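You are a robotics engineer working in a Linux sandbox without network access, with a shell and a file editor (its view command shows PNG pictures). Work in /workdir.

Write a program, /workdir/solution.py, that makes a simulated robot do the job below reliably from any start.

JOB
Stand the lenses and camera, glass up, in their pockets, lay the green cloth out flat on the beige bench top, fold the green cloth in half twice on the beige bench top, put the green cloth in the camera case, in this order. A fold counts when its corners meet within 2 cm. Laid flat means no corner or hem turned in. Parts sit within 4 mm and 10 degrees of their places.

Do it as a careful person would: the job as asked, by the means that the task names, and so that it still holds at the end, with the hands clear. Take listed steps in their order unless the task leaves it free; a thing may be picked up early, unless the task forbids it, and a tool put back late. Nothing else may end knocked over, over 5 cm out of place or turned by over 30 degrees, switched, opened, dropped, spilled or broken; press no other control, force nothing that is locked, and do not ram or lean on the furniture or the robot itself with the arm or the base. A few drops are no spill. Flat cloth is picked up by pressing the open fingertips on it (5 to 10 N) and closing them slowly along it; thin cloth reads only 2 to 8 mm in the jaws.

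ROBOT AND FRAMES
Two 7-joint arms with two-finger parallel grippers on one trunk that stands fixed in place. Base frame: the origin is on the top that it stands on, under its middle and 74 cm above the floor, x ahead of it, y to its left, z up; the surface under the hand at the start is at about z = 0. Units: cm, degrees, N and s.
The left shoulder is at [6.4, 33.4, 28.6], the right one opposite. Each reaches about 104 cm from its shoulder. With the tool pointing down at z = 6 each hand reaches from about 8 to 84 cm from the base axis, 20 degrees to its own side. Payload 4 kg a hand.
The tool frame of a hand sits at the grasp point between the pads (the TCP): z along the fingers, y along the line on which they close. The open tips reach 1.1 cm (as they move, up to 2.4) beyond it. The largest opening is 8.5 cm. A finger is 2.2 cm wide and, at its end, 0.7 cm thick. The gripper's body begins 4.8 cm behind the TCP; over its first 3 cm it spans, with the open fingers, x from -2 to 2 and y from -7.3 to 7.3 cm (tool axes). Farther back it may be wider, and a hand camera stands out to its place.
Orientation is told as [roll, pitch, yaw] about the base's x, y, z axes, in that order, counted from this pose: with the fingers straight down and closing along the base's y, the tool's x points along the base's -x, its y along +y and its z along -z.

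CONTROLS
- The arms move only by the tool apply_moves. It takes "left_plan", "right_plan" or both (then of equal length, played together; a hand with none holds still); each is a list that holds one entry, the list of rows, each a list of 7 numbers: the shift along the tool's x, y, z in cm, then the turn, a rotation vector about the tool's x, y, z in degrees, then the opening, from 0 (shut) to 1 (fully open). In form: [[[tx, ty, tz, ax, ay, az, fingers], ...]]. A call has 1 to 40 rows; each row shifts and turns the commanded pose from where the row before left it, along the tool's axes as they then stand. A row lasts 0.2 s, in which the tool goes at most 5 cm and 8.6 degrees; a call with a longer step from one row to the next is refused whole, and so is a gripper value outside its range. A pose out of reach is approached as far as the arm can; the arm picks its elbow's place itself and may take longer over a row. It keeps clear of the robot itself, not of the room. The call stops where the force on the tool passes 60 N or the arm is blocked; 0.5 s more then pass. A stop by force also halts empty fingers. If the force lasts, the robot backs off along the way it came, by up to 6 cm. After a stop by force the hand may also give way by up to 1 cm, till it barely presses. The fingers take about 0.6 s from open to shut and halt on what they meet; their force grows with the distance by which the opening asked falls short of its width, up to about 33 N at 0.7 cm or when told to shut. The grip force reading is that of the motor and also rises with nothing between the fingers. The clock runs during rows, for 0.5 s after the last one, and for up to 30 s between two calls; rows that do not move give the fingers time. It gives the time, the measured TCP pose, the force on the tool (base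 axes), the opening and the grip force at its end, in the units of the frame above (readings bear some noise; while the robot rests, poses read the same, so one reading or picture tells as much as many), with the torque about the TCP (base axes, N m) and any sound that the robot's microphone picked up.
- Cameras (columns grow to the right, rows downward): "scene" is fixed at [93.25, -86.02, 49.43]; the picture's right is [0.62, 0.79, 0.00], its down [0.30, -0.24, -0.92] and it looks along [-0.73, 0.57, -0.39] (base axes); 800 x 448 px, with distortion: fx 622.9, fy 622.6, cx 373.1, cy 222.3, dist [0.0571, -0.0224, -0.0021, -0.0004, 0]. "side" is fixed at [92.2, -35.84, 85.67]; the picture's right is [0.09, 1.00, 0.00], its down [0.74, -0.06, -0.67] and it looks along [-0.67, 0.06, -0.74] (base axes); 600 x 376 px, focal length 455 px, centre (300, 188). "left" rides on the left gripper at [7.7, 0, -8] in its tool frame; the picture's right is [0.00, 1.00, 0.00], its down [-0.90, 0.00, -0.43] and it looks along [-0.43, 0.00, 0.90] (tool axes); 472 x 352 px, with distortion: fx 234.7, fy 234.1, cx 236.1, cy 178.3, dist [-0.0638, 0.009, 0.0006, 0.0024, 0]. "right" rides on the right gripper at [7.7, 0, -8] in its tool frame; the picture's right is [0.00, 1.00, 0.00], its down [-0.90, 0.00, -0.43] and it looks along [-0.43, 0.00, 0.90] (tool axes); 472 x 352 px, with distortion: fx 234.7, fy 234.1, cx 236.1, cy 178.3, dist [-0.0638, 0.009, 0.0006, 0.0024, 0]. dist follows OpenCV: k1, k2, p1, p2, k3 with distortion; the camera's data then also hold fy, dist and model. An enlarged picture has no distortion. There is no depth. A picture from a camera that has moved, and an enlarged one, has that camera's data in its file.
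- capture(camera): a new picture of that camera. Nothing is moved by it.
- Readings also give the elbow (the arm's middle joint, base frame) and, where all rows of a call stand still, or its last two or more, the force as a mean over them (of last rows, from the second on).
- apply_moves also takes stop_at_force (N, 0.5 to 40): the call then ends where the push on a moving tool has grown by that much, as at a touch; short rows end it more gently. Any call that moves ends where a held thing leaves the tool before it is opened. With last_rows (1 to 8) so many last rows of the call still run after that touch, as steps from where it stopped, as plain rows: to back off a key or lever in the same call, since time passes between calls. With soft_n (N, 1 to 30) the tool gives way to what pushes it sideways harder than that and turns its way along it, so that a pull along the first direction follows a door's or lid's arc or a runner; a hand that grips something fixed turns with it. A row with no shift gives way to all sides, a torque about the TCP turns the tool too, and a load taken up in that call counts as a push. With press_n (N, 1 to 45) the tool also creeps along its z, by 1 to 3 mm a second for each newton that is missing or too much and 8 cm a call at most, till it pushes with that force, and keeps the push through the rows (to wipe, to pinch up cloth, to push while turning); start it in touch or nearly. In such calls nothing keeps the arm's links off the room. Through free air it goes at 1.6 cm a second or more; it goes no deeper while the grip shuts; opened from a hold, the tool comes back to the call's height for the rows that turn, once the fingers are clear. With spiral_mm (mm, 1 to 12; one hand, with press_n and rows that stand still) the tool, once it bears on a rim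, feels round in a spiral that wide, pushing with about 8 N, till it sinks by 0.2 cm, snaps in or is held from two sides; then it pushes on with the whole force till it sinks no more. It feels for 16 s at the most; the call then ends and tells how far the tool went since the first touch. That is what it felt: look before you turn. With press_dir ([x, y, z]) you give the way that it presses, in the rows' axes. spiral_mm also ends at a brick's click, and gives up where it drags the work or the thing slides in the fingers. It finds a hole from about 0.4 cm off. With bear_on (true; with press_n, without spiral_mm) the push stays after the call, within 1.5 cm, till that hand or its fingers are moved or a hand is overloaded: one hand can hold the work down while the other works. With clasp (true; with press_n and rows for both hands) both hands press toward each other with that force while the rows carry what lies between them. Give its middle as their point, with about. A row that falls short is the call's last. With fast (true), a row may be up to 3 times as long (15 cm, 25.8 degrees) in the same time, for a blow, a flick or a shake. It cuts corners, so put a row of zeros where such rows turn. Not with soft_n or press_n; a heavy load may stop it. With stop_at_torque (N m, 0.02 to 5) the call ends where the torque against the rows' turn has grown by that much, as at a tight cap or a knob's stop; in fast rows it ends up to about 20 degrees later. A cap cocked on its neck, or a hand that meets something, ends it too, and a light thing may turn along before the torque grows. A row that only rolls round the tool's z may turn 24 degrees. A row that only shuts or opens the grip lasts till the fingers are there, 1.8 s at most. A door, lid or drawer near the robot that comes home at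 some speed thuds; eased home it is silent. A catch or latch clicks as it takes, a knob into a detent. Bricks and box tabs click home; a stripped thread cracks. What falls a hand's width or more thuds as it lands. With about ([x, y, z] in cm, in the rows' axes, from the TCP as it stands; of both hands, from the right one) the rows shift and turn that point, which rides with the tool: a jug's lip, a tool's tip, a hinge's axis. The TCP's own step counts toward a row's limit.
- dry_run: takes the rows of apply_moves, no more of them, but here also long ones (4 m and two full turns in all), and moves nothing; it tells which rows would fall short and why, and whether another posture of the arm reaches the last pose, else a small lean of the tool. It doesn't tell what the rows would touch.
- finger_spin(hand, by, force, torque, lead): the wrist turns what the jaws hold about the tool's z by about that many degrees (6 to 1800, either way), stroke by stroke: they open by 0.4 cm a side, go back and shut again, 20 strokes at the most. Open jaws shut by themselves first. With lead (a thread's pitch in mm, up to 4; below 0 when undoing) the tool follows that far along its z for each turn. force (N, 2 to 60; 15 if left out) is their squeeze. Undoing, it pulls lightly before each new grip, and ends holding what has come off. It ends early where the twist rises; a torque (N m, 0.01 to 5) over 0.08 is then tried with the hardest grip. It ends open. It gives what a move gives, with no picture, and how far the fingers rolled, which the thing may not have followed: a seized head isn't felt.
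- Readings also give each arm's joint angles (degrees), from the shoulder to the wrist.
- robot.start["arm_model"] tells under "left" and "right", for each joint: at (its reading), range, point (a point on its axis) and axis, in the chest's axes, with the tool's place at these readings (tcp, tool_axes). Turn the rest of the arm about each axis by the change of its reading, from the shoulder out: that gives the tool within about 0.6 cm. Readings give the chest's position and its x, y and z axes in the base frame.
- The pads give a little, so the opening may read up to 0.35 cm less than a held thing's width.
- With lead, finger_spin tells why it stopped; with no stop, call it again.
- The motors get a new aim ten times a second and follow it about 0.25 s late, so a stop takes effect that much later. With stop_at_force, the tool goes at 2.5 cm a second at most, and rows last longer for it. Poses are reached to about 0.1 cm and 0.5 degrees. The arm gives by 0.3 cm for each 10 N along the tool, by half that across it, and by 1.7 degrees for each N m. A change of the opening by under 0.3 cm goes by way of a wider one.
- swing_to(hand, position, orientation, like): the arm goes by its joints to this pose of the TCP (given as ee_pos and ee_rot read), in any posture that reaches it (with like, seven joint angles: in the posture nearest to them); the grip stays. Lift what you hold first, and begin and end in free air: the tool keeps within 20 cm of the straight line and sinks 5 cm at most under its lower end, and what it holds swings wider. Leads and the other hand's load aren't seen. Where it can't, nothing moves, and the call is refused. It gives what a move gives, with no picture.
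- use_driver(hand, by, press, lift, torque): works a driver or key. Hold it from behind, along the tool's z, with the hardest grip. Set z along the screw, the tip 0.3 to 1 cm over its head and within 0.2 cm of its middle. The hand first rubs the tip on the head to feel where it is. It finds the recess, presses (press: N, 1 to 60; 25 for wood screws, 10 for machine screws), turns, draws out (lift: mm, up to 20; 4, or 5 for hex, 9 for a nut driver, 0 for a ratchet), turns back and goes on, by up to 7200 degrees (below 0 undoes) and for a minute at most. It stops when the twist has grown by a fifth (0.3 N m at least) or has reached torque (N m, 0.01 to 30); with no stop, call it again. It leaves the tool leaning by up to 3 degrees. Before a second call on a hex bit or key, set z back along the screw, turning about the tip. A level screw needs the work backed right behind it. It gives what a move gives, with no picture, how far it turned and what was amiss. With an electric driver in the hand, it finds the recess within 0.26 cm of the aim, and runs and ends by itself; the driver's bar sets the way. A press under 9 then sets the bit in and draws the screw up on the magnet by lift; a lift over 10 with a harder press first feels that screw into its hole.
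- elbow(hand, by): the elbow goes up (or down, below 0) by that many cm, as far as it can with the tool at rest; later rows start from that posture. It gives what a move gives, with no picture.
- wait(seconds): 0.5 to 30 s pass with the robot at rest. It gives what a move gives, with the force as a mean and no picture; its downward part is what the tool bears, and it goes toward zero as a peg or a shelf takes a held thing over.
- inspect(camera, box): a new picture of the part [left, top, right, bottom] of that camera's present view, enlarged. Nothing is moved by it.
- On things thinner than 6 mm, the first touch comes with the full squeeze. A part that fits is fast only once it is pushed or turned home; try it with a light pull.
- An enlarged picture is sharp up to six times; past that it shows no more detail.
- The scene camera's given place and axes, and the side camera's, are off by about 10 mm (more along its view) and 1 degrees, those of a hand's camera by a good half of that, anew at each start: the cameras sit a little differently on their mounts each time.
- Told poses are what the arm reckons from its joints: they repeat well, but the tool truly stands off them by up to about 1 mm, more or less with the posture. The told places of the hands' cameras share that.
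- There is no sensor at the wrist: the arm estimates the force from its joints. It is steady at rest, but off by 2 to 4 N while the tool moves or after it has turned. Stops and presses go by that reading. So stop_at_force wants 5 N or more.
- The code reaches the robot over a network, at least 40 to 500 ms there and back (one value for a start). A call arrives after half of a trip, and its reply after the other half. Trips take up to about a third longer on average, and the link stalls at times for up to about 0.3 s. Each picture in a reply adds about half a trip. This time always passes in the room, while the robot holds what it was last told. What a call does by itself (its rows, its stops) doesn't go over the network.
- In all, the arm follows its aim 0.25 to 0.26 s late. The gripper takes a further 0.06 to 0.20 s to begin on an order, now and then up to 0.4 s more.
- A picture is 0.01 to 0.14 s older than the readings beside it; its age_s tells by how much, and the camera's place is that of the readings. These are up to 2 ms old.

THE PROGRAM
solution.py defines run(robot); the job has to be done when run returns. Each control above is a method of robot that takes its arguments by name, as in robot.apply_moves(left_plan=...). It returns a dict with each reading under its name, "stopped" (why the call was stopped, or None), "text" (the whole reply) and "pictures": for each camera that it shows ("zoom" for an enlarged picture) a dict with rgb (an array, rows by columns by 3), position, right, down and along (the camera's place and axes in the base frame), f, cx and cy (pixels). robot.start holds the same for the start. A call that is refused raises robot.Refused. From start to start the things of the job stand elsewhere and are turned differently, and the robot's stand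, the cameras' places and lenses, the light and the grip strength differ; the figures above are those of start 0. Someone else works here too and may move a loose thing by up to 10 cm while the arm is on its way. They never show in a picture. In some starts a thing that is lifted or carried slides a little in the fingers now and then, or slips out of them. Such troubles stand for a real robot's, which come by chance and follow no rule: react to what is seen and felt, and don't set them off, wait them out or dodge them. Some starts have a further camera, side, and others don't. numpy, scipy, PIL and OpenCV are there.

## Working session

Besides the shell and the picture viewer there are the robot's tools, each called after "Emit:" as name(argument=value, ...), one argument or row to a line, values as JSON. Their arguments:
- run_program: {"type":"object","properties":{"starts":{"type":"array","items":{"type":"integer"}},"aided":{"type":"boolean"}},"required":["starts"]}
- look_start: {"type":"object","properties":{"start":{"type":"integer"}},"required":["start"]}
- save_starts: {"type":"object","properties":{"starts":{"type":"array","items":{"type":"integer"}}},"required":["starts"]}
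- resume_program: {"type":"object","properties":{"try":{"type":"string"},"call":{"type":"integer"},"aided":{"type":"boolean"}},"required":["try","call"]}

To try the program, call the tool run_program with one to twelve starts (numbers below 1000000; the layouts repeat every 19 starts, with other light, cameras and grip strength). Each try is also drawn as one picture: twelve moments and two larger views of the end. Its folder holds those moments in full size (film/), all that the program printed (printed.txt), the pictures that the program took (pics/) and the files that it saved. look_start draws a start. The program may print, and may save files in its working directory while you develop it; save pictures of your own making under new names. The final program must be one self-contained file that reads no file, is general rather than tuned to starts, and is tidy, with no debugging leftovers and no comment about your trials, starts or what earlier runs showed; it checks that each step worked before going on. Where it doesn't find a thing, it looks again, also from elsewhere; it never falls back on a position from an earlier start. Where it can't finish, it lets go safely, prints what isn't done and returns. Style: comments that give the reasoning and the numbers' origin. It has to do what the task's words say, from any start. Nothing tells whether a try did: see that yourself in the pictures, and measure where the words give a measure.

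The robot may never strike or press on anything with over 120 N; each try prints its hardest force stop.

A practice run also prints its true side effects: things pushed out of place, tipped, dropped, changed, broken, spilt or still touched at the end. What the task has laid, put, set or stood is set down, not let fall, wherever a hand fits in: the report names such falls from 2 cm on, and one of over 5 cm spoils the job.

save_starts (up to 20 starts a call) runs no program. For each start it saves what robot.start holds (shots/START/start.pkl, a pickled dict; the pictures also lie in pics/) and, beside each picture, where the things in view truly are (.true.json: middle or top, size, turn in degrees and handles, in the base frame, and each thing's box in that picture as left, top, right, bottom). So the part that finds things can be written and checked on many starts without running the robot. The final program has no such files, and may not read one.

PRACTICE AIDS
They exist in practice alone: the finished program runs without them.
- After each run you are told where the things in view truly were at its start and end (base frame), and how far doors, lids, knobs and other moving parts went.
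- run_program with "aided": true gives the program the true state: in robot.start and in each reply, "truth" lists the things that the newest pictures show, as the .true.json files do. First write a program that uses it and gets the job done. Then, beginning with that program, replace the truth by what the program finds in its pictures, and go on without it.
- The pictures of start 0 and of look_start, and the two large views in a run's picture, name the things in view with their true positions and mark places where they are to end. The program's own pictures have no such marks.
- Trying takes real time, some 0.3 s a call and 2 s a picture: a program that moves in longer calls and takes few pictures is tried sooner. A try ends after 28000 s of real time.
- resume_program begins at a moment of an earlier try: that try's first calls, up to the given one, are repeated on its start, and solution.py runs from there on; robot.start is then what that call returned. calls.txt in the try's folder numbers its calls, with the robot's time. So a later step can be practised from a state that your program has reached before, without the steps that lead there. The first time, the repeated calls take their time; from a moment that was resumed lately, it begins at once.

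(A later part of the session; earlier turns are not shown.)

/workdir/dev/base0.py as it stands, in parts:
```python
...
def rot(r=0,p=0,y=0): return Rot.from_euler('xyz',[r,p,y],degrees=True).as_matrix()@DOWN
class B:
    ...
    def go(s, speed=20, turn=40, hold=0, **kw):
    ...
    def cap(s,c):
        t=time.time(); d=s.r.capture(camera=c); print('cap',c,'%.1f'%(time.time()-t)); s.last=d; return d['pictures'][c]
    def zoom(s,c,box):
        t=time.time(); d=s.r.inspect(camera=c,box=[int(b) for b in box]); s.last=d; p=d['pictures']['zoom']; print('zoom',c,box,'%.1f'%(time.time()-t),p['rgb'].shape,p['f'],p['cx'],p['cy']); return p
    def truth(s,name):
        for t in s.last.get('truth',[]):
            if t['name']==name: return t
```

```bash
cd /workdir; ls runs runs/002_start0 runs/002_start0/*/; head -c 2500 runs/002_start0/printed.txt | cut -c1-700; cat runs/002_start0/calls.txt | cut -c1-200
cat > dev/mont.py <<'EOF'
import sys,cv2,numpy as np,glob,os
def mont(files,out,cols=3,w=472,h=352):
    ims=[]
    for f in files:
        im=cv2.imread(f) if isinstance(f,str) else f
        s=min(w/im.shape[1],h/im.shape[0]); im=cv2.resize(im,None,fx=s,fy=s,interpolation=cv2.INTER_AREA)[:h,:w]
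        c=np.zeros((h,w,3),np.uint8); c[:im.shape[0],:im.shape[1]]=im
        if isinstance(f,str): cv2.putText(c,os.path.basename(f)[:-4],(3,14),0,0.45,(0,255,255),1)
        ims.append(c)
    while len(ims)%cols: ims.append(np.zeros_like(ims[0]))
    cv2.imwrite(out,np.vstack([np.hstack(ims[i:i+cols]) for i in range(0,len(ims),cols)]))
if __name__=='__main__':
    w=int(sys.argv[2]); mont(sys.argv[3:],'/workdir/dev/m.png',int(sys.argv[1]),w,int(w*352/472))
EOF
python3 dev/mont.py 4 472 $(ls runs/002_start0/pics/*.png | grep -v 000_)
```

```text
runs:
002_start0

runs/002_start0:
calls.txt
film
film.png
pics
printed.txt
solution.py

runs/002_start0/film/:
00_0s.png
01_0s.png
02_7s.png
03_7s.png
04_7s.png
05_7s.png
06_12s.png
07_12s.png
08_12s.png
09_12s.png
10_15s.png
11_15s.png

runs/002_start0/pics/:
000_left.json
000_left.png
000_right.json
000_right.png
000_scene.json
000_scene.png
000_side.json
000_side.png
002_left.json
002_left.png
003_right.json
003_right.png
004_zoom.json
004_zoom.png
005_zoom.json
005_zoom.png
006_zoom.json
006_zoom.png
009_zoom.json
009_zoom.png
011_zoom.json
011_zoom.png
012_zoom.json
012_zoom.png
013_zoom.json
013_zoom.png
016_zoom.json
016_zoom.png
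dict_keys(['stopped', 'text', 'clock', 'left_ee_pos', 'left_ee_rot', 'left_force', 'left_wrist_torque', 'left_width', 'left_gripper_force', 'left_joint angles', 'left_elbow', 'right_ee_pos', 'right_ee_rot', 'right_force', 'right_wrist_torque', 'right_width', 'right_gripper_force', 'right_joint angles', 'right_elbow', 'chest position', 'chest axes', 'truth', 'pictures', 'arm_model'])
[{'name': 'silver lens', 'centre': [45.5, 8.2, 2.8], 'size': [3.6, 3.6, 3.8], 'yaw': -157.0, 'tilt': 0, 'foot_top_z': [0.9, 4.7]}, {'name': 'black lens', 'centre': [30.3, 17.3, 2.7], 'size': [2.9, 2.9, 5.4], 'yaw': -10.0, 'tilt': 0, 'foot_top_z': [0.0, 5.4]}, {'name': 'gold lens', 'centre': [51.9, 5.3, 3.0], 'size': [2.3, 2.3, 4.2], 'yaw': 37.0, 'tilt': 0, 'foot_top_z': [0.9, 5.1]}, {'name': 'blue camera', 'centre': [50.6, 14.5, 2.0], 'size': [3.0, 4.2, 4.0], 'yaw': 2.0, 'tilt': 0, 'foot_top_z': [0.0, 4.0]}, {'name': 'green cloth', 'centre': [27.1, -67.5, 1.6], 'corners': [[43.5, -63.4, 0.6], [17.0, -63.3, 1.6], [17.0, -74.3, 3.8], [39.9, -69.4, 0.3]], 'top_z': 5.7, 'own_corners': [[22.1, -7
move 8 sim 2.4 real 3.7 None [('l', [25.0, -9.01, 17.94], [0.0, -0.1, -0.1], [1.1, -0.9, 0.0], 8.53, 0.1), ('r', [27.0, -67.04, 21.99], [0.3, 9.9, 0.0], [1.2, -0.2, 1.2], 8.53, 0.0)]
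dict_keys(['stopped', 'text', 'clock', 'left_ee_pos', 'left_ee_rot', 'left_force', 'left_wrist_torque', 'left_width', 'left_gripper_force', 'left_joint angles', 'left_elbow', 'right_ee_pos', 'right_ee_rot', 'right_force', 'right_wrist_torque', 'right_width', 'right_gripper_force', 'right_joint angles', 'right_elbow', "left joints allow a turn about the tool's z of", "right joints allow a turn about the tool's z of", 'chest position', 'chest axes', 'truth', 'pictures']) dict_keys([])
clock: 2.4
left_ee_pos: [25.0, -9.01, 17.94]
left_ee_rot: [0.0, -0.1, -0.1]
left_force: [1.1, -0.9, 0.0]
left_wrist_torque: [0.31, 0.15, -0.08]
left_width: 8.53
left_gripper_force: 0.1
left_joint angles: [7
1 2.4 s apply_moves
2 2.8 s capture
3 3.2 s capture
4 3.7 s inspect
5 4.1 s inspect
6 4.6 s inspect
7 7.3 s apply_moves
8 7.6 s inspect
9 11.1 s apply_moves
10 11.5 s inspect
11 12.0 s inspect
12 12.4 s inspect
13 14.4 s apply_moves
14 14.7 s inspect
15 15.1 s dry_run
```

View /workdir/runs/002_start0/film.png

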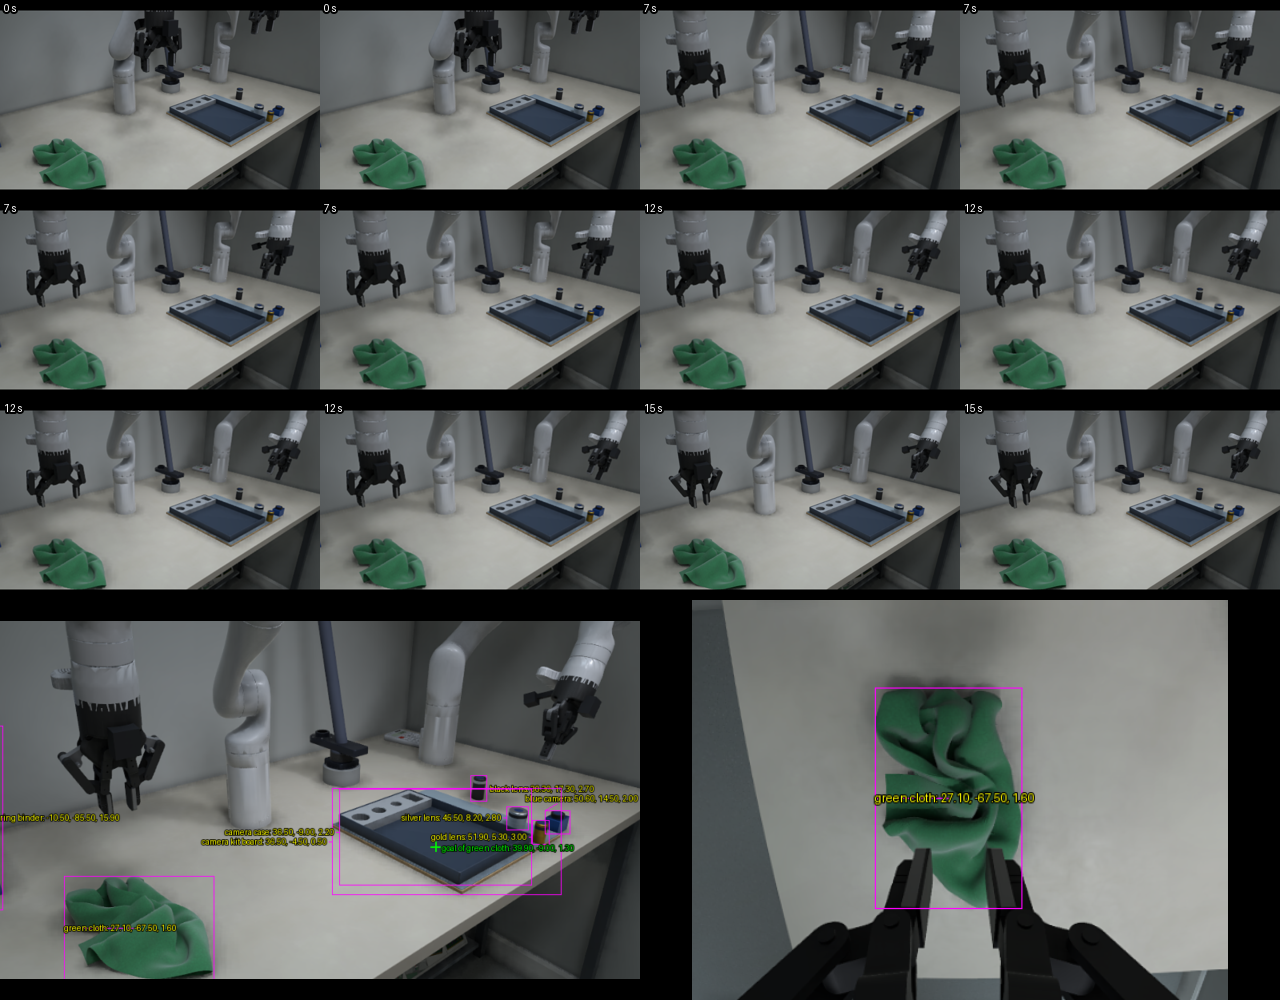

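View /workdir/dev/m.png

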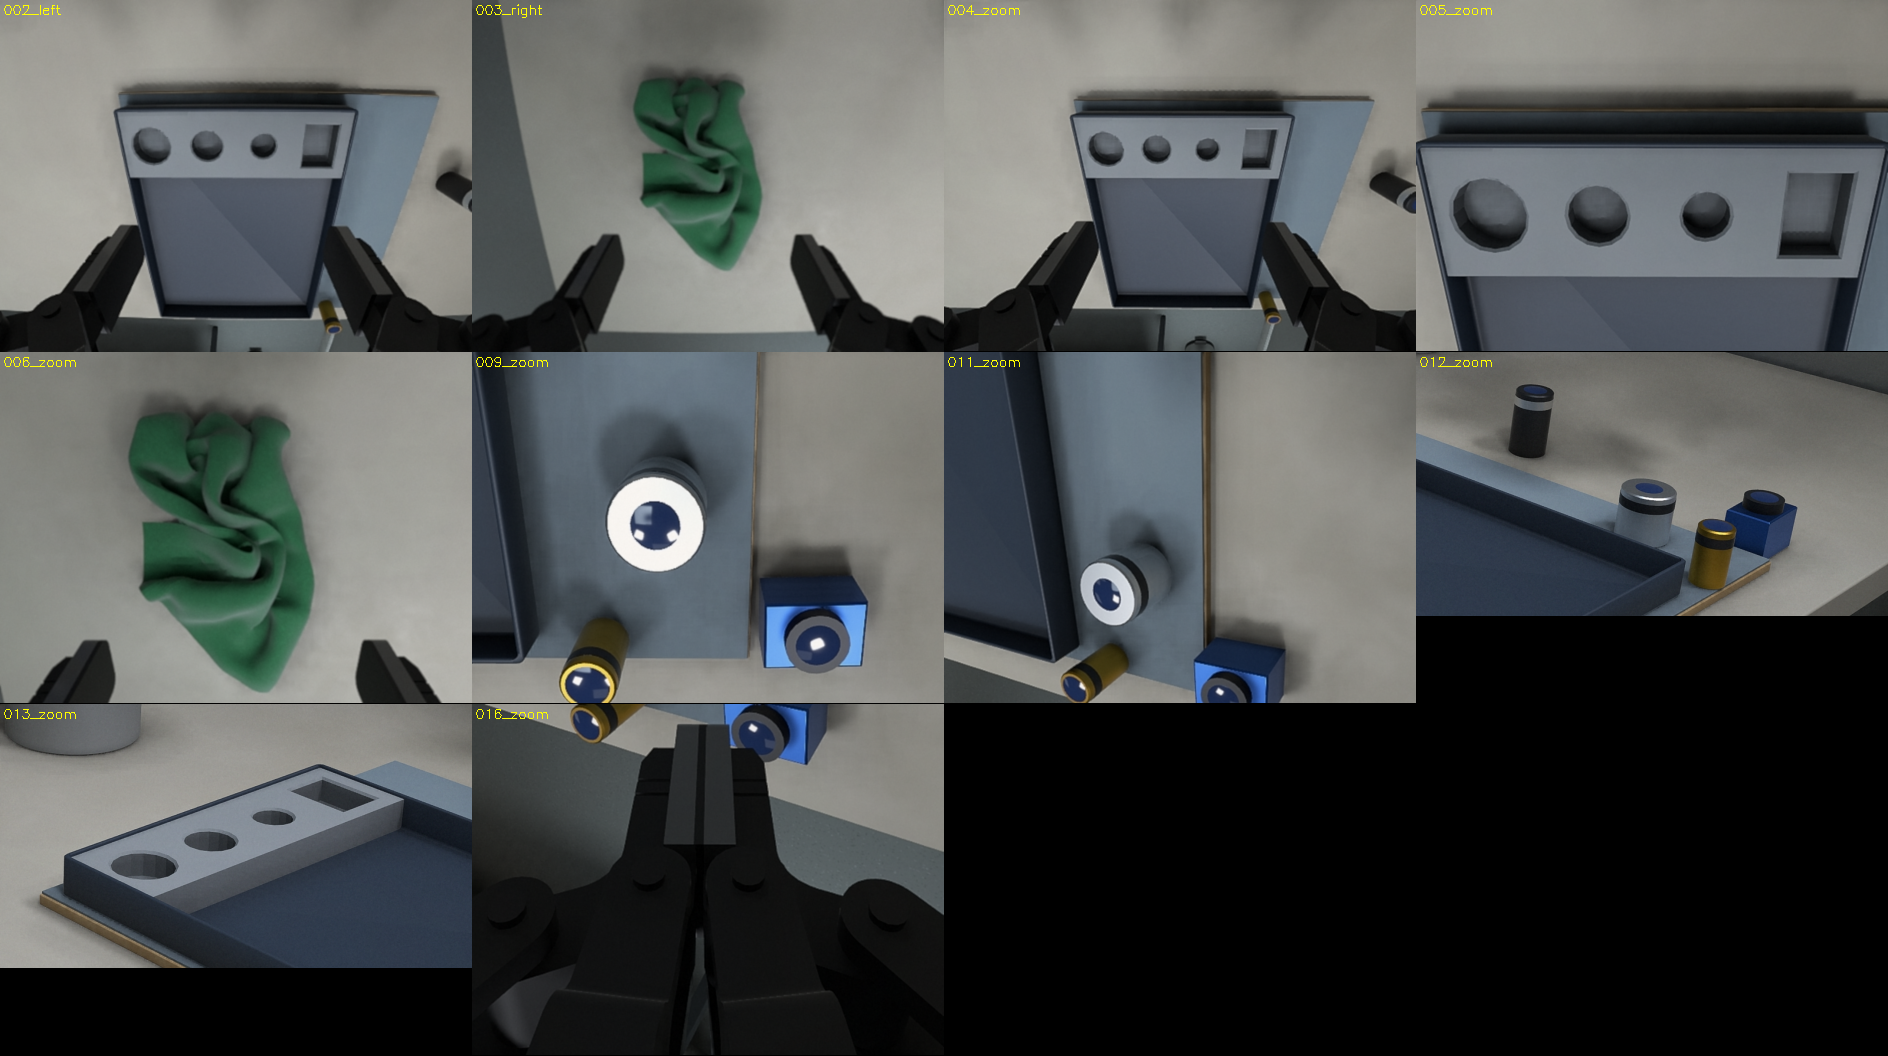

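```bash
cd /workdir; cat > dev/cam.py <<'EOF'
import numpy as np,cv2,json,pickle
def load(f):
    p=json.load(open(f[:-4]+'.json')); p={k:(np.array(v) if isinstance(v,list) else v) for k,v in p.items()}
    p['rgb']=cv2.imread(f)[:,:,::-1].copy(); return p
def K(p): return np.array([[p['f'],0,p['cx']],[0,p.get('fy',p['f']),p['cy']],[0,0,1]])
def Rm(p): return np.array([p['right'],p['down'],p['along']])
def proj(p,P):
    P=np.asarray(P,float); q=(P.reshape(-1,3)-p['position'])@Rm(p).T
    x=q[:,0]/q[:,2];y=q[:,1]/q[:,2]
    if 'dist' in p:
        k1,k2,p1,p2,k3=p['dist']; r=np.minimum(x*x+y*y,2.5); g=1+k1*r+k2*r*r
        x,y=x*g+2*p1*x*y+p2*(r+2*x*x),y*g+p1*(r+2*y*y)+2*p2*x*y
    uv=np.c_[x*p['f']+p['cx'],y*p.get('fy',p['f'])+p['cy']]; uv[q[:,2]<=0]=-1e4
    return uv.reshape(P.shape[:-1]+(2,))
def ray(p,uv):
    uv=np.asarray(uv,float).reshape(-1,1,2)
    n=cv2.undistortPoints(uv,K(p),np.array(p.get('dist',np.zeros(5)),float)).reshape(-1,2)
    return np.c_[n,np.ones(len(n))]@Rm(p)
def onz(p,uv,z=0):
    r=ray(p,uv); return p['position']+r*((z-p['position'][2])/r[:,2])[:,None]
def ortho(p,x0,x1,y0,y1,z=0,s=5):
    X,Y=np.meshgrid(np.arange(x0,x1,1/s),np.arange(y0,y1,1/s),indexing='ij')
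    uv=proj(p,np.dstack([X,Y,X*0+z])).astype(np.float32)
    return cv2.remap(p['rgb'],uv[...,0],uv[...,1],cv2.INTER_LINEAR)
EOF
cd dev; python3 -c "
from cam import *
ims=[]
for s,c in [(13,'side'),(2,'side'),(9,'side'),(3,'side')]:
    p=pickle.load(open(f'../shots/{s}/start.pkl','rb'))['pictures'][c]
    o=cv2.convertScaleAbs(ortho(p,-50,80,-110,110,0,4)[:,:,::-1],alpha=1.4)
    for x in range(-40,80,20): cv2.line(o,(0,(x+50)*4),(880,(x+50)*4),(0,0,255),1); cv2.putText(o,str(x),(0,(x+50)*4),0,.4,(0,255,255))
    for y in range(-100,110,20): cv2.line(o,((y+110)*4,0),((y+110)*4,520),(0,0,255),1); cv2.putText(o,str(y),((y+110)*4,12),0,.4,(0,255,255))
    ims.append(o)
cv2.imwrite('m.png',np.vstack([np.hstack(ims[:2]),np.hstack(ims[2:])]))
p=load('../runs/002_start0/pics/003_right.png'); print(onz(p,[[28,0],[50,150],[72,250],[236,332]]))
import mont
mont.mont([cv2.convertScaleAbs(pickle.load(open(f'../shots/{s}/start.pkl','rb'))['pictures']['scene']['rgb'][:,:,::-1],alpha=1.3) for s in range(20)],'m2.png',4,450,252)
"
```

```text
[[  6.75475905 -92.48544712   0.        ]
 [ 25.29176204 -92.91445434   0.        ]
 [ 41.09182067 -92.85459388   0.        ]
 [ 57.26098575 -67.12197178   0.        ]]
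```

View /workdir/dev/m.png

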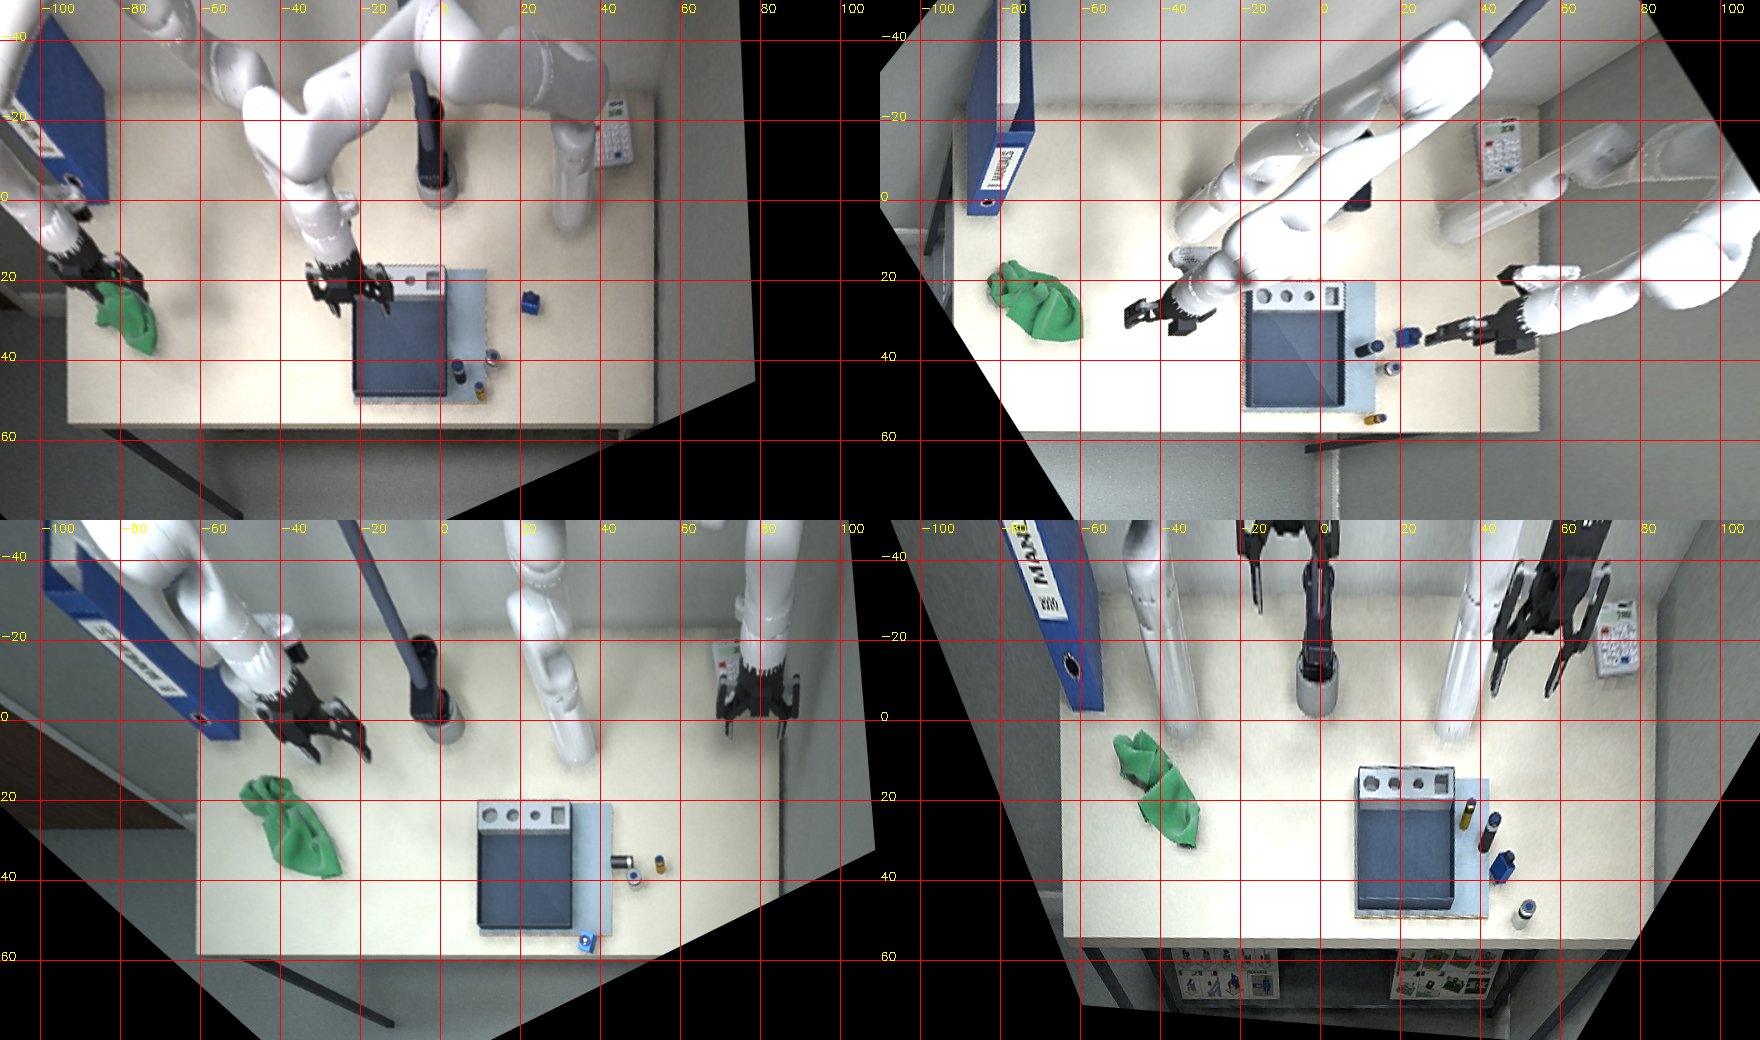

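View /workdir/dev/m2.png

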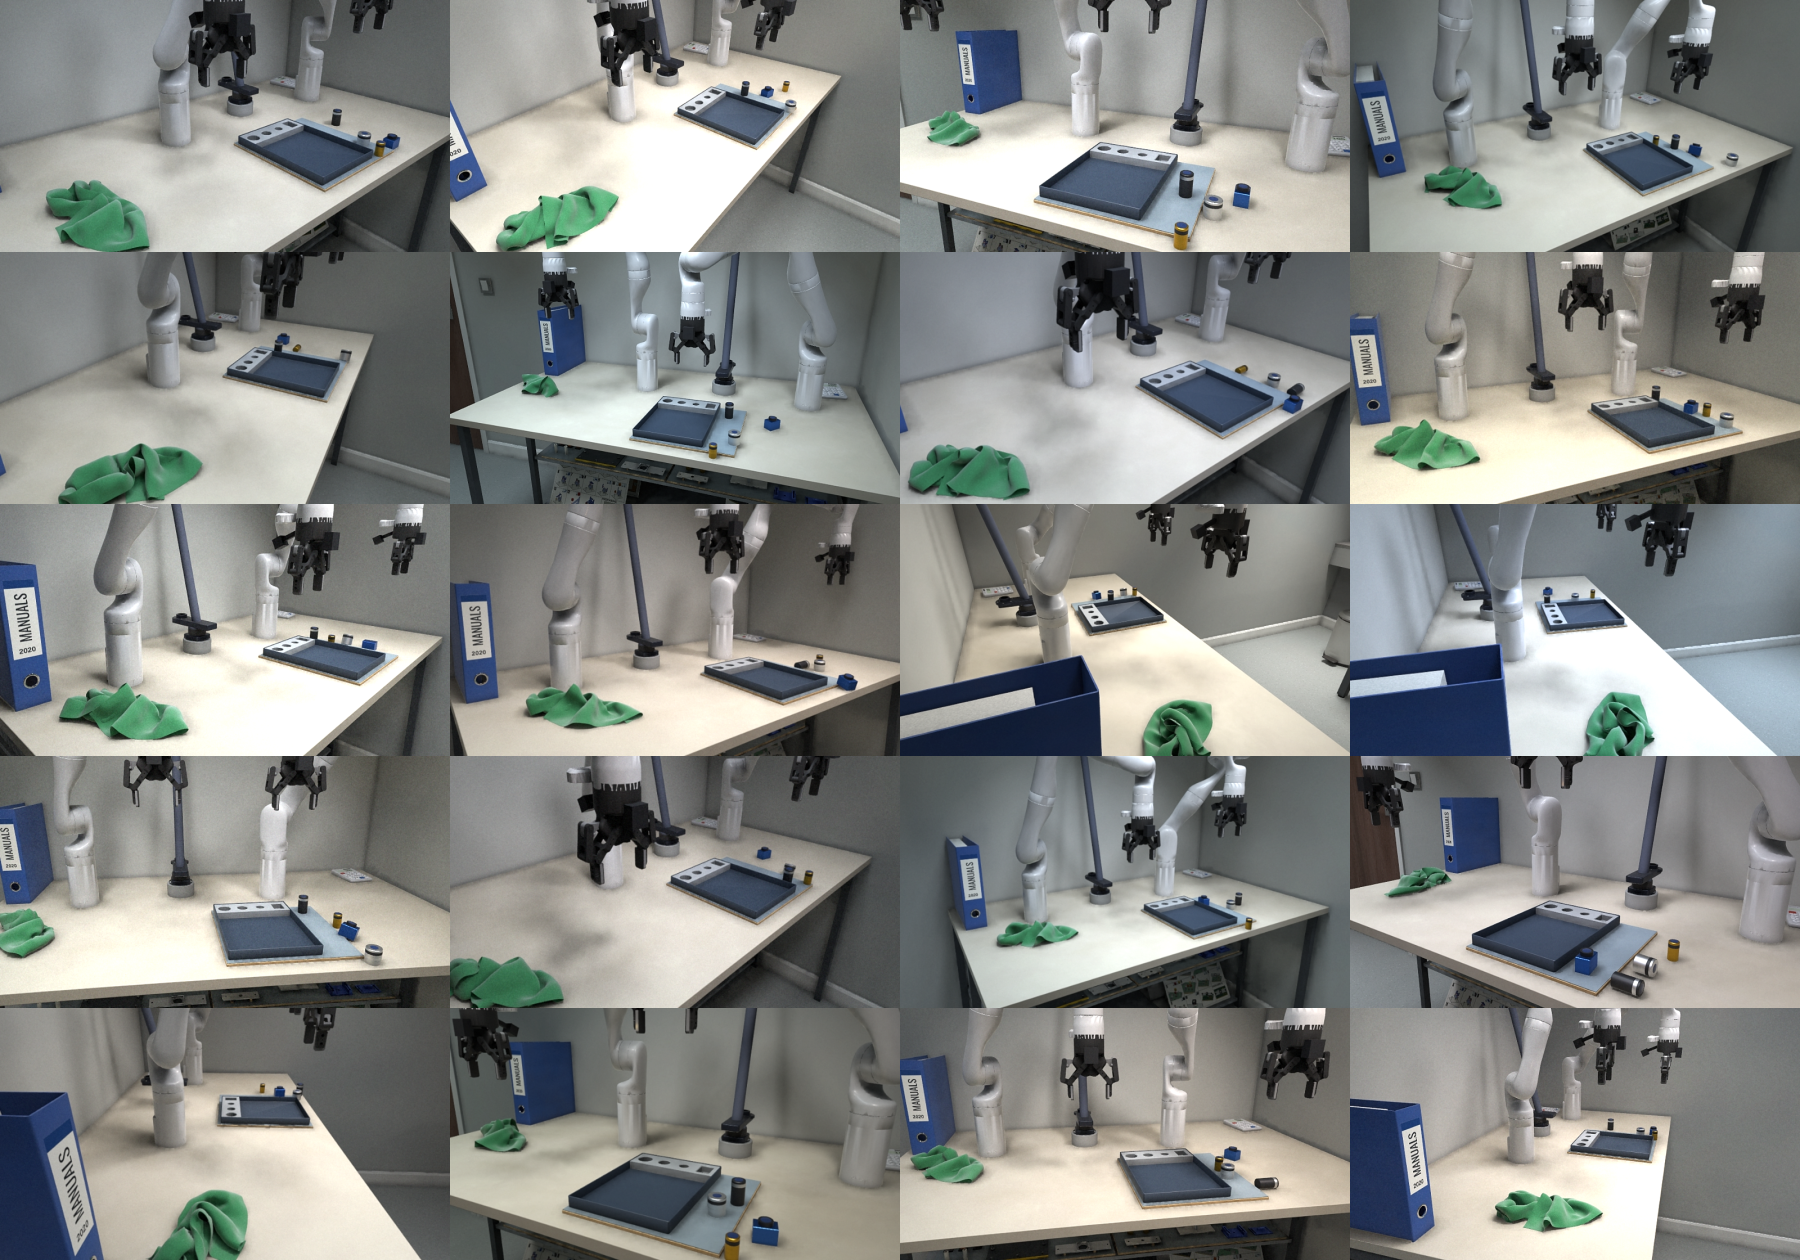

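```bash
cd /workdir
cat dev/base0.py - > solution.py <<'EOF'
def run(robot):
    b=B(robot)
    R=rot(0,0,45)
    b.go(right=[([27.2,-74.0,12],R,0.4),([27.2,-74.0,3.2],R,0.4)])
    b.zoom('right',[118,130,354,306])
    b.go(right=([27.2,-74.0,1.5],R,0.4),speed=1.5,stop_at_force=6)
    b.go(right=(None,None,0.0,8),press_n=7,hold=2)
    b.zoom('right',[118,130,354,306]); print(b.truth('green cloth'))
    b.go(right=([27.2,-74.0,10],R),speed=8)
    b.zoom('right',[118,130,354,306]); print(b.truth('green cloth'))
    b.go(right=[([30,-65.0,35],R),([38,-45.0,55],R)],speed=15)
    b.cap('right'); b.cap('scene'); b.cap('side'); print(b.truth('green cloth'))
    for y in (0,-45,-90):
        b.go(right=(None,rot(0,0,y)),hold=3)
        b.cap('scene'); print(b.truth('green cloth'))
EOF
```

```text
(no output)
```

Emit:
run_program(
  starts=[0],
  aided=true,
)

```text
start 0: the program ran to its end; ended at 30 s after 17 calls; force stops 0; side effects: none; picture: runs/003_start0/film.png
truly, at the start (base frame, cm): silver lens middle [45.5, 8.2, 2.8], turned -157.0 degrees; black lens middle [30.3, 17.3, 2.7], turned -10.0 degrees; gold lens middle [51.9, 5.3, 3.0], turned 37.0 degrees; blue camera middle [50.6, 14.5, 2.0], turned 2.0 degrees; green cloth middle [27.1, -67.5, 1.6], its own corners [[22.1, -74.5, 0.1], [17.9, -68.2, 0.1], [40.0, -69.1, 0.1], [25.5, -75.7, 0.1]], 27% lying open; beige bench top top [16.5, -19.5, 0.0], turned 90.0 degrees; camera case top [39.9, -9.0, 1.3], turned 90.0 degrees; camera kit board middle [36.5, -4.5, 0.5], turned 90.0 degrees; camera case middle [36.5, -9.0, 2.2], turned 90.0 degrees
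truly, at the end (base frame, cm): silver lens middle [45.5, 8.2, 2.8], turned -157.0 degrees; black lens middle [30.3, 17.3, 2.7], turned -10.0 degrees; gold lens middle [51.9, 5.3, 3.0], turned 37.0 degrees; blue camera middle [50.6, 14.5, 2.0], turned 2.0 degrees; green cloth middle [27.4, -68.0, 1.4], its own corners [[22.2, -74.1, 0.2], [18.0, -68.3, 0.1], [40.0, -69.1, 0.1], [26.0, -76.7, 0.1]], 28% lying open; beige bench top top [16.5, -19.5, 0.0], turned 90.0 degrees; camera case top [39.9, -9.0, 1.3], turned 90.0 degrees; camera kit board middle [36.5, -4.5, 0.5], turned 90.0 degrees; camera case middle [36.5, -9.0, 2.2], turned 90.0 degrees
ne [('r', [27.29, -74.09, 2.55], [-0.4, -0.2, 45.0], [0.2, 0.7, 7.0], 0.0, 0.3)]
zoom right [118, 130, 354, 306] 3.7 (351, 472, 3) 451.4 237.5 95.2
{'name': 'green cloth', 'centre': [27.4, -68.0, 1.4], 'corners': [[43.5, -63.3, 0.5], [16.9, -63.5, 1.6], [17.5, -75.2, 2.4], [34.9, -74.4, 0.8]], 'top_z': 5.5, 'own_corners': [[22.2, -74.0, 0.2], [18.0, -68.3, 0.1], [40.0, -69.1, 0.1], [25.6, -76.3, 0.1]], 'lies_open': 0.28}
move 5 sim 2.2 real 8.6 None [('r', [27.21, -73.9, 9.79], [0.1, 0.3, 45.0], [2.5, -0.7, -0.2], 0.0, 0.0)]
zoom right [118, 130, 354, 306] 1.7 (351, 472, 3) 451.4 237.5 95.2
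{'name': 'green cloth', 'centre': [27.4, -68.0, 1.4], 'corners': [[43.5, -63.3, 0.6], [16.9, -63.4, 1.6], [17.5, -75.2, 2.4], [34.9, -74.4, 0.8]], 'top_z': 5.5, 'own_corners': [[22.2, -74.1, 0.2], [18.0, -68.3, 0.1], [40.0, -69.1, 0.1], [26.0, -76.7, 0.1]], 'lies_open': 0.28}
move 19 sim 5.5 real 8.9 None [('r', [37.42, -46.77, 53.4], [0.3, -0.1, 44.9], [1.5, -0.8, 1.1], 0.0, 0.1)]
cap right 2.3
cap scene 2.2
cap side 1.7
{'name': 'green cloth', 'centre': [27.4, -68.0, 1.4], 'corners': [[43.5, -63.3, 0.6], [16.9, -63.4, 1.6], [17.5, -75.2, 2.4], [34.9, -74.4, 0.8]], 'top_z': 5.5, 'own_corners': [[22.2, -74.1, 0.2], [18.0, -68.3, 0.1], [40.0, -69.1, 0.1], [26.0, -76.7, 0.1]], 'lies_open': 0.28}
move 9 sim 4.0 real 4.5 None [('r', [37.41, -46.79, 53.43], [0.0, -0.2, 0.3], [2.9, -0.9, -0.4], 0.0, 0.1)]
cap scene 2.1
{'name': 'green cloth', 'centre': [27.4, -68.0, 1.4], 'corners': [[43.5, -63.3, 0.6], [16.9, -63.4, 1.6], [17.5, -75.2, 2.4], [34.9, -74.4, 0.8]], 'top_z': 5.5, 'own_corners': [[22.2, -74.1, 0.2], [18.0, -68.3, 0.1], [40.0, -69.1, 0.1], [26.0, -76.7, 0.1]], 'lies_open': 0.28}
move 9 sim 2.3 real 4.3 None [('r', [37.39, -46.76, 53.47], [0.0, -0.3, -30.0], [1.0, 0.2, 1.5], 0.0, 0.1)]
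cap scene 2.2
{'name': 'green cloth', 'centre': [27.4, -68.0, 1.4], 'corners': [[43.5, -63.3, 0.6], [16.9, -63.4, 1.6], [17.5, -75.2, 2.4], [34.9, -74.4, 0.8]], 'top_z': 5.5, 'own_corners': [[22.2, -74.1, 0.2], [18.0, -68.3, 0.1], [40.0, -69.1, 0.1], [26.0, -76.7, 0.1]], 'lies_open': 0.28}
move 11 sim 1.4 real 2.2 None [('r', [37.37, -46.75, 53.42], [0.0, -0.4, -31.7], [1.6, -0.7, 1.4], 0.0, 0.1)]
cap scene 1.9
{'name': 'green cloth', 'centre': [27.4, -68.0, 1.4], 'corners': [[43.5, -63.3, 0.6], [16.9, -63.4, 1.6], [17.5, -75.2, 2.4], [34.9, -74.4, 0.8]], 'top_z': 5.5, 'own_corners': [[22.2, -74.1, 0.2], [18.0, -68.3, 0.1], [40.0, -69.1, 0.1], [26.0, -76.7, 0.1]], 'lies_open': 0.28}
```

```bash
cd /workdir; cat runs/003*/printed.txt | cut -c1-330;python3 dev/mont.py 3 600 $(ls runs/003*/pics/*.png | grep -v 000_)
```

```text
move 13 sim 3.4 real 8.3 None [('r', [27.23, -73.98, 3.16], [0.1, 0.0, 45.1], [-1.0, -1.1, 0.8], 3.4, 0.1)]
zoom right [118, 130, 354, 306] 2.9 (351, 472, 3) 451.4 237.5 95.2
move 6 sim 2.3 real 11.8 stopped in row 5 (right hand): the force on the tool changed by as much as was asked; the commanded pose now lies on the row's line, as far along as the tool got [('r', [27.21, -74.04, 2.49], [0.1, 0.0, 45.1], [2.6, -1.0, 2.0], 3.4, 0.0)]
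move 10 sim 8.4 real 53.7 None [('r', [27.29, -74.09, 2.55], [-0.4, -0.2, 45.0], [0.2, 0.7, 7.0], 0.0, 0.3)]
zoom right [118, 130, 354, 306] 3.7 (351, 472, 3) 451.4 237.5 95.2
{'name': 'green cloth', 'centre': [27.4, -68.0, 1.4], 'corners': [[43.5, -63.3, 0.5], [16.9, -63.5, 1.6], [17.5, -75.2, 2.4], [34.9, -74.4, 0.8]], 'top_z': 5.5, 'own_corners': [[22.2, -74.0, 0.2], [18.0, -68.3, 0.1], [40.0, -69.1, 0.1], [25.6, -76.3, 0.1]], 'lies_open': 0.28}
move 5 sim 2.2 real 8.6 None [('r', [27.21, -73.9, 9.79], [0.1, 0.3, 45.0], [2.5, -0.7, -0.2], 0.0, 0.0)]
zoom right [118, 130, 354, 306] 1.7 (351, 472, 3) 451.4 237.5 95.2
{'name': 'green cloth', 'centre': [27.4, -68.0, 1.4], 'corners': [[43.5, -63.3, 0.6], [16.9, -63.4, 1.6], [17.5, -75.2, 2.4], [34.9, -74.4, 0.8]], 'top_z': 5.5, 'own_corners': [[22.2, -74.1, 0.2], [18.0, -68.3, 0.1], [40.0, -69.1, 0.1], [26.0, -76.7, 0.1]], 'lies_open': 0.28}
move 19 sim 5.5 real 8.9 None [('r', [37.42, -46.77, 53.4], [0.3, -0.1, 44.9], [1.5, -0.8, 1.1], 0.0, 0.1)]
cap right 2.3
cap scene 2.2
cap side 1.7
{'name': 'green cloth', 'centre': [27.4, -68.0, 1.4], 'corners': [[43.5, -63.3, 0.6], [16.9, -63.4, 1.6], [17.5, -75.2, 2.4], [34.9, -74.4, 0.8]], 'top_z': 5.5, 'own_corners': [[22.2, -74.1, 0.2], [18.0, -68.3, 0.1], [40.0, -69.1, 0.1], [26.0, -76.7, 0.1]], 'lies_open': 0.28}
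move 9 sim 4.0 real 4.5 None [('r', [37.41, -46.79, 53.43], [0.0, -0.2, 0.3], [2.9, -0.9, -0.4], 0.0, 0.1)]
cap scene 2.1
{'name': 'green cloth', 'centre': [27.4, -68.0, 1.4], 'corners': [[43.5, -63.3, 0.6], [16.9, -63.4, 1.6], [17.5, -75.2, 2.4], [34.9, -74.4, 0.8]], 'top_z': 5.5, 'own_corners': [[22.2, -74.1, 0.2], [18.0, -68.3, 0.1], [40.0, -69.1, 0.1], [26.0, -76.7, 0.1]], 'lies_open': 0.28}
move 9 sim 2.3 real 4.3 None [('r', [37.39, -46.76, 53.47], [0.0, -0.3, -30.0], [1.0, 0.2, 1.5], 0.0, 0.1)]
cap scene 2.2
{'name': 'green cloth', 'centre': [27.4, -68.0, 1.4], 'corners': [[43.5, -63.3, 0.6], [16.9, -63.4, 1.6], [17.5, -75.2, 2.4], [34.9, -74.4, 0.8]], 'top_z': 5.5, 'own_corners': [[22.2, -74.1, 0.2], [18.0, -68.3, 0.1], [40.0, -69.1, 0.1], [26.0, -76.7, 0.1]], 'lies_open': 0.28}
move 11 sim 1.4 real 2.2 None [('r', [37.37, -46.75, 53.42], [0.0, -0.4, -31.7], [1.6, -0.7, 1.4], 0.0, 0.1)]
cap scene 1.9
{'name': 'green cloth', 'centre': [27.4, -68.0, 1.4], 'corners': [[43.5, -63.3, 0.6], [16.9, -63.4, 1.6], [17.5, -75.2, 2.4], [34.9, -74.4, 0.8]], 'top_z': 5.5, 'own_corners': [[22.2, -74.1, 0.2], [18.0, -68.3, 0.1], [40.0, -69.1, 0.1], [26.0, -76.7, 0.1]], 'lies_open': 0.28}
```

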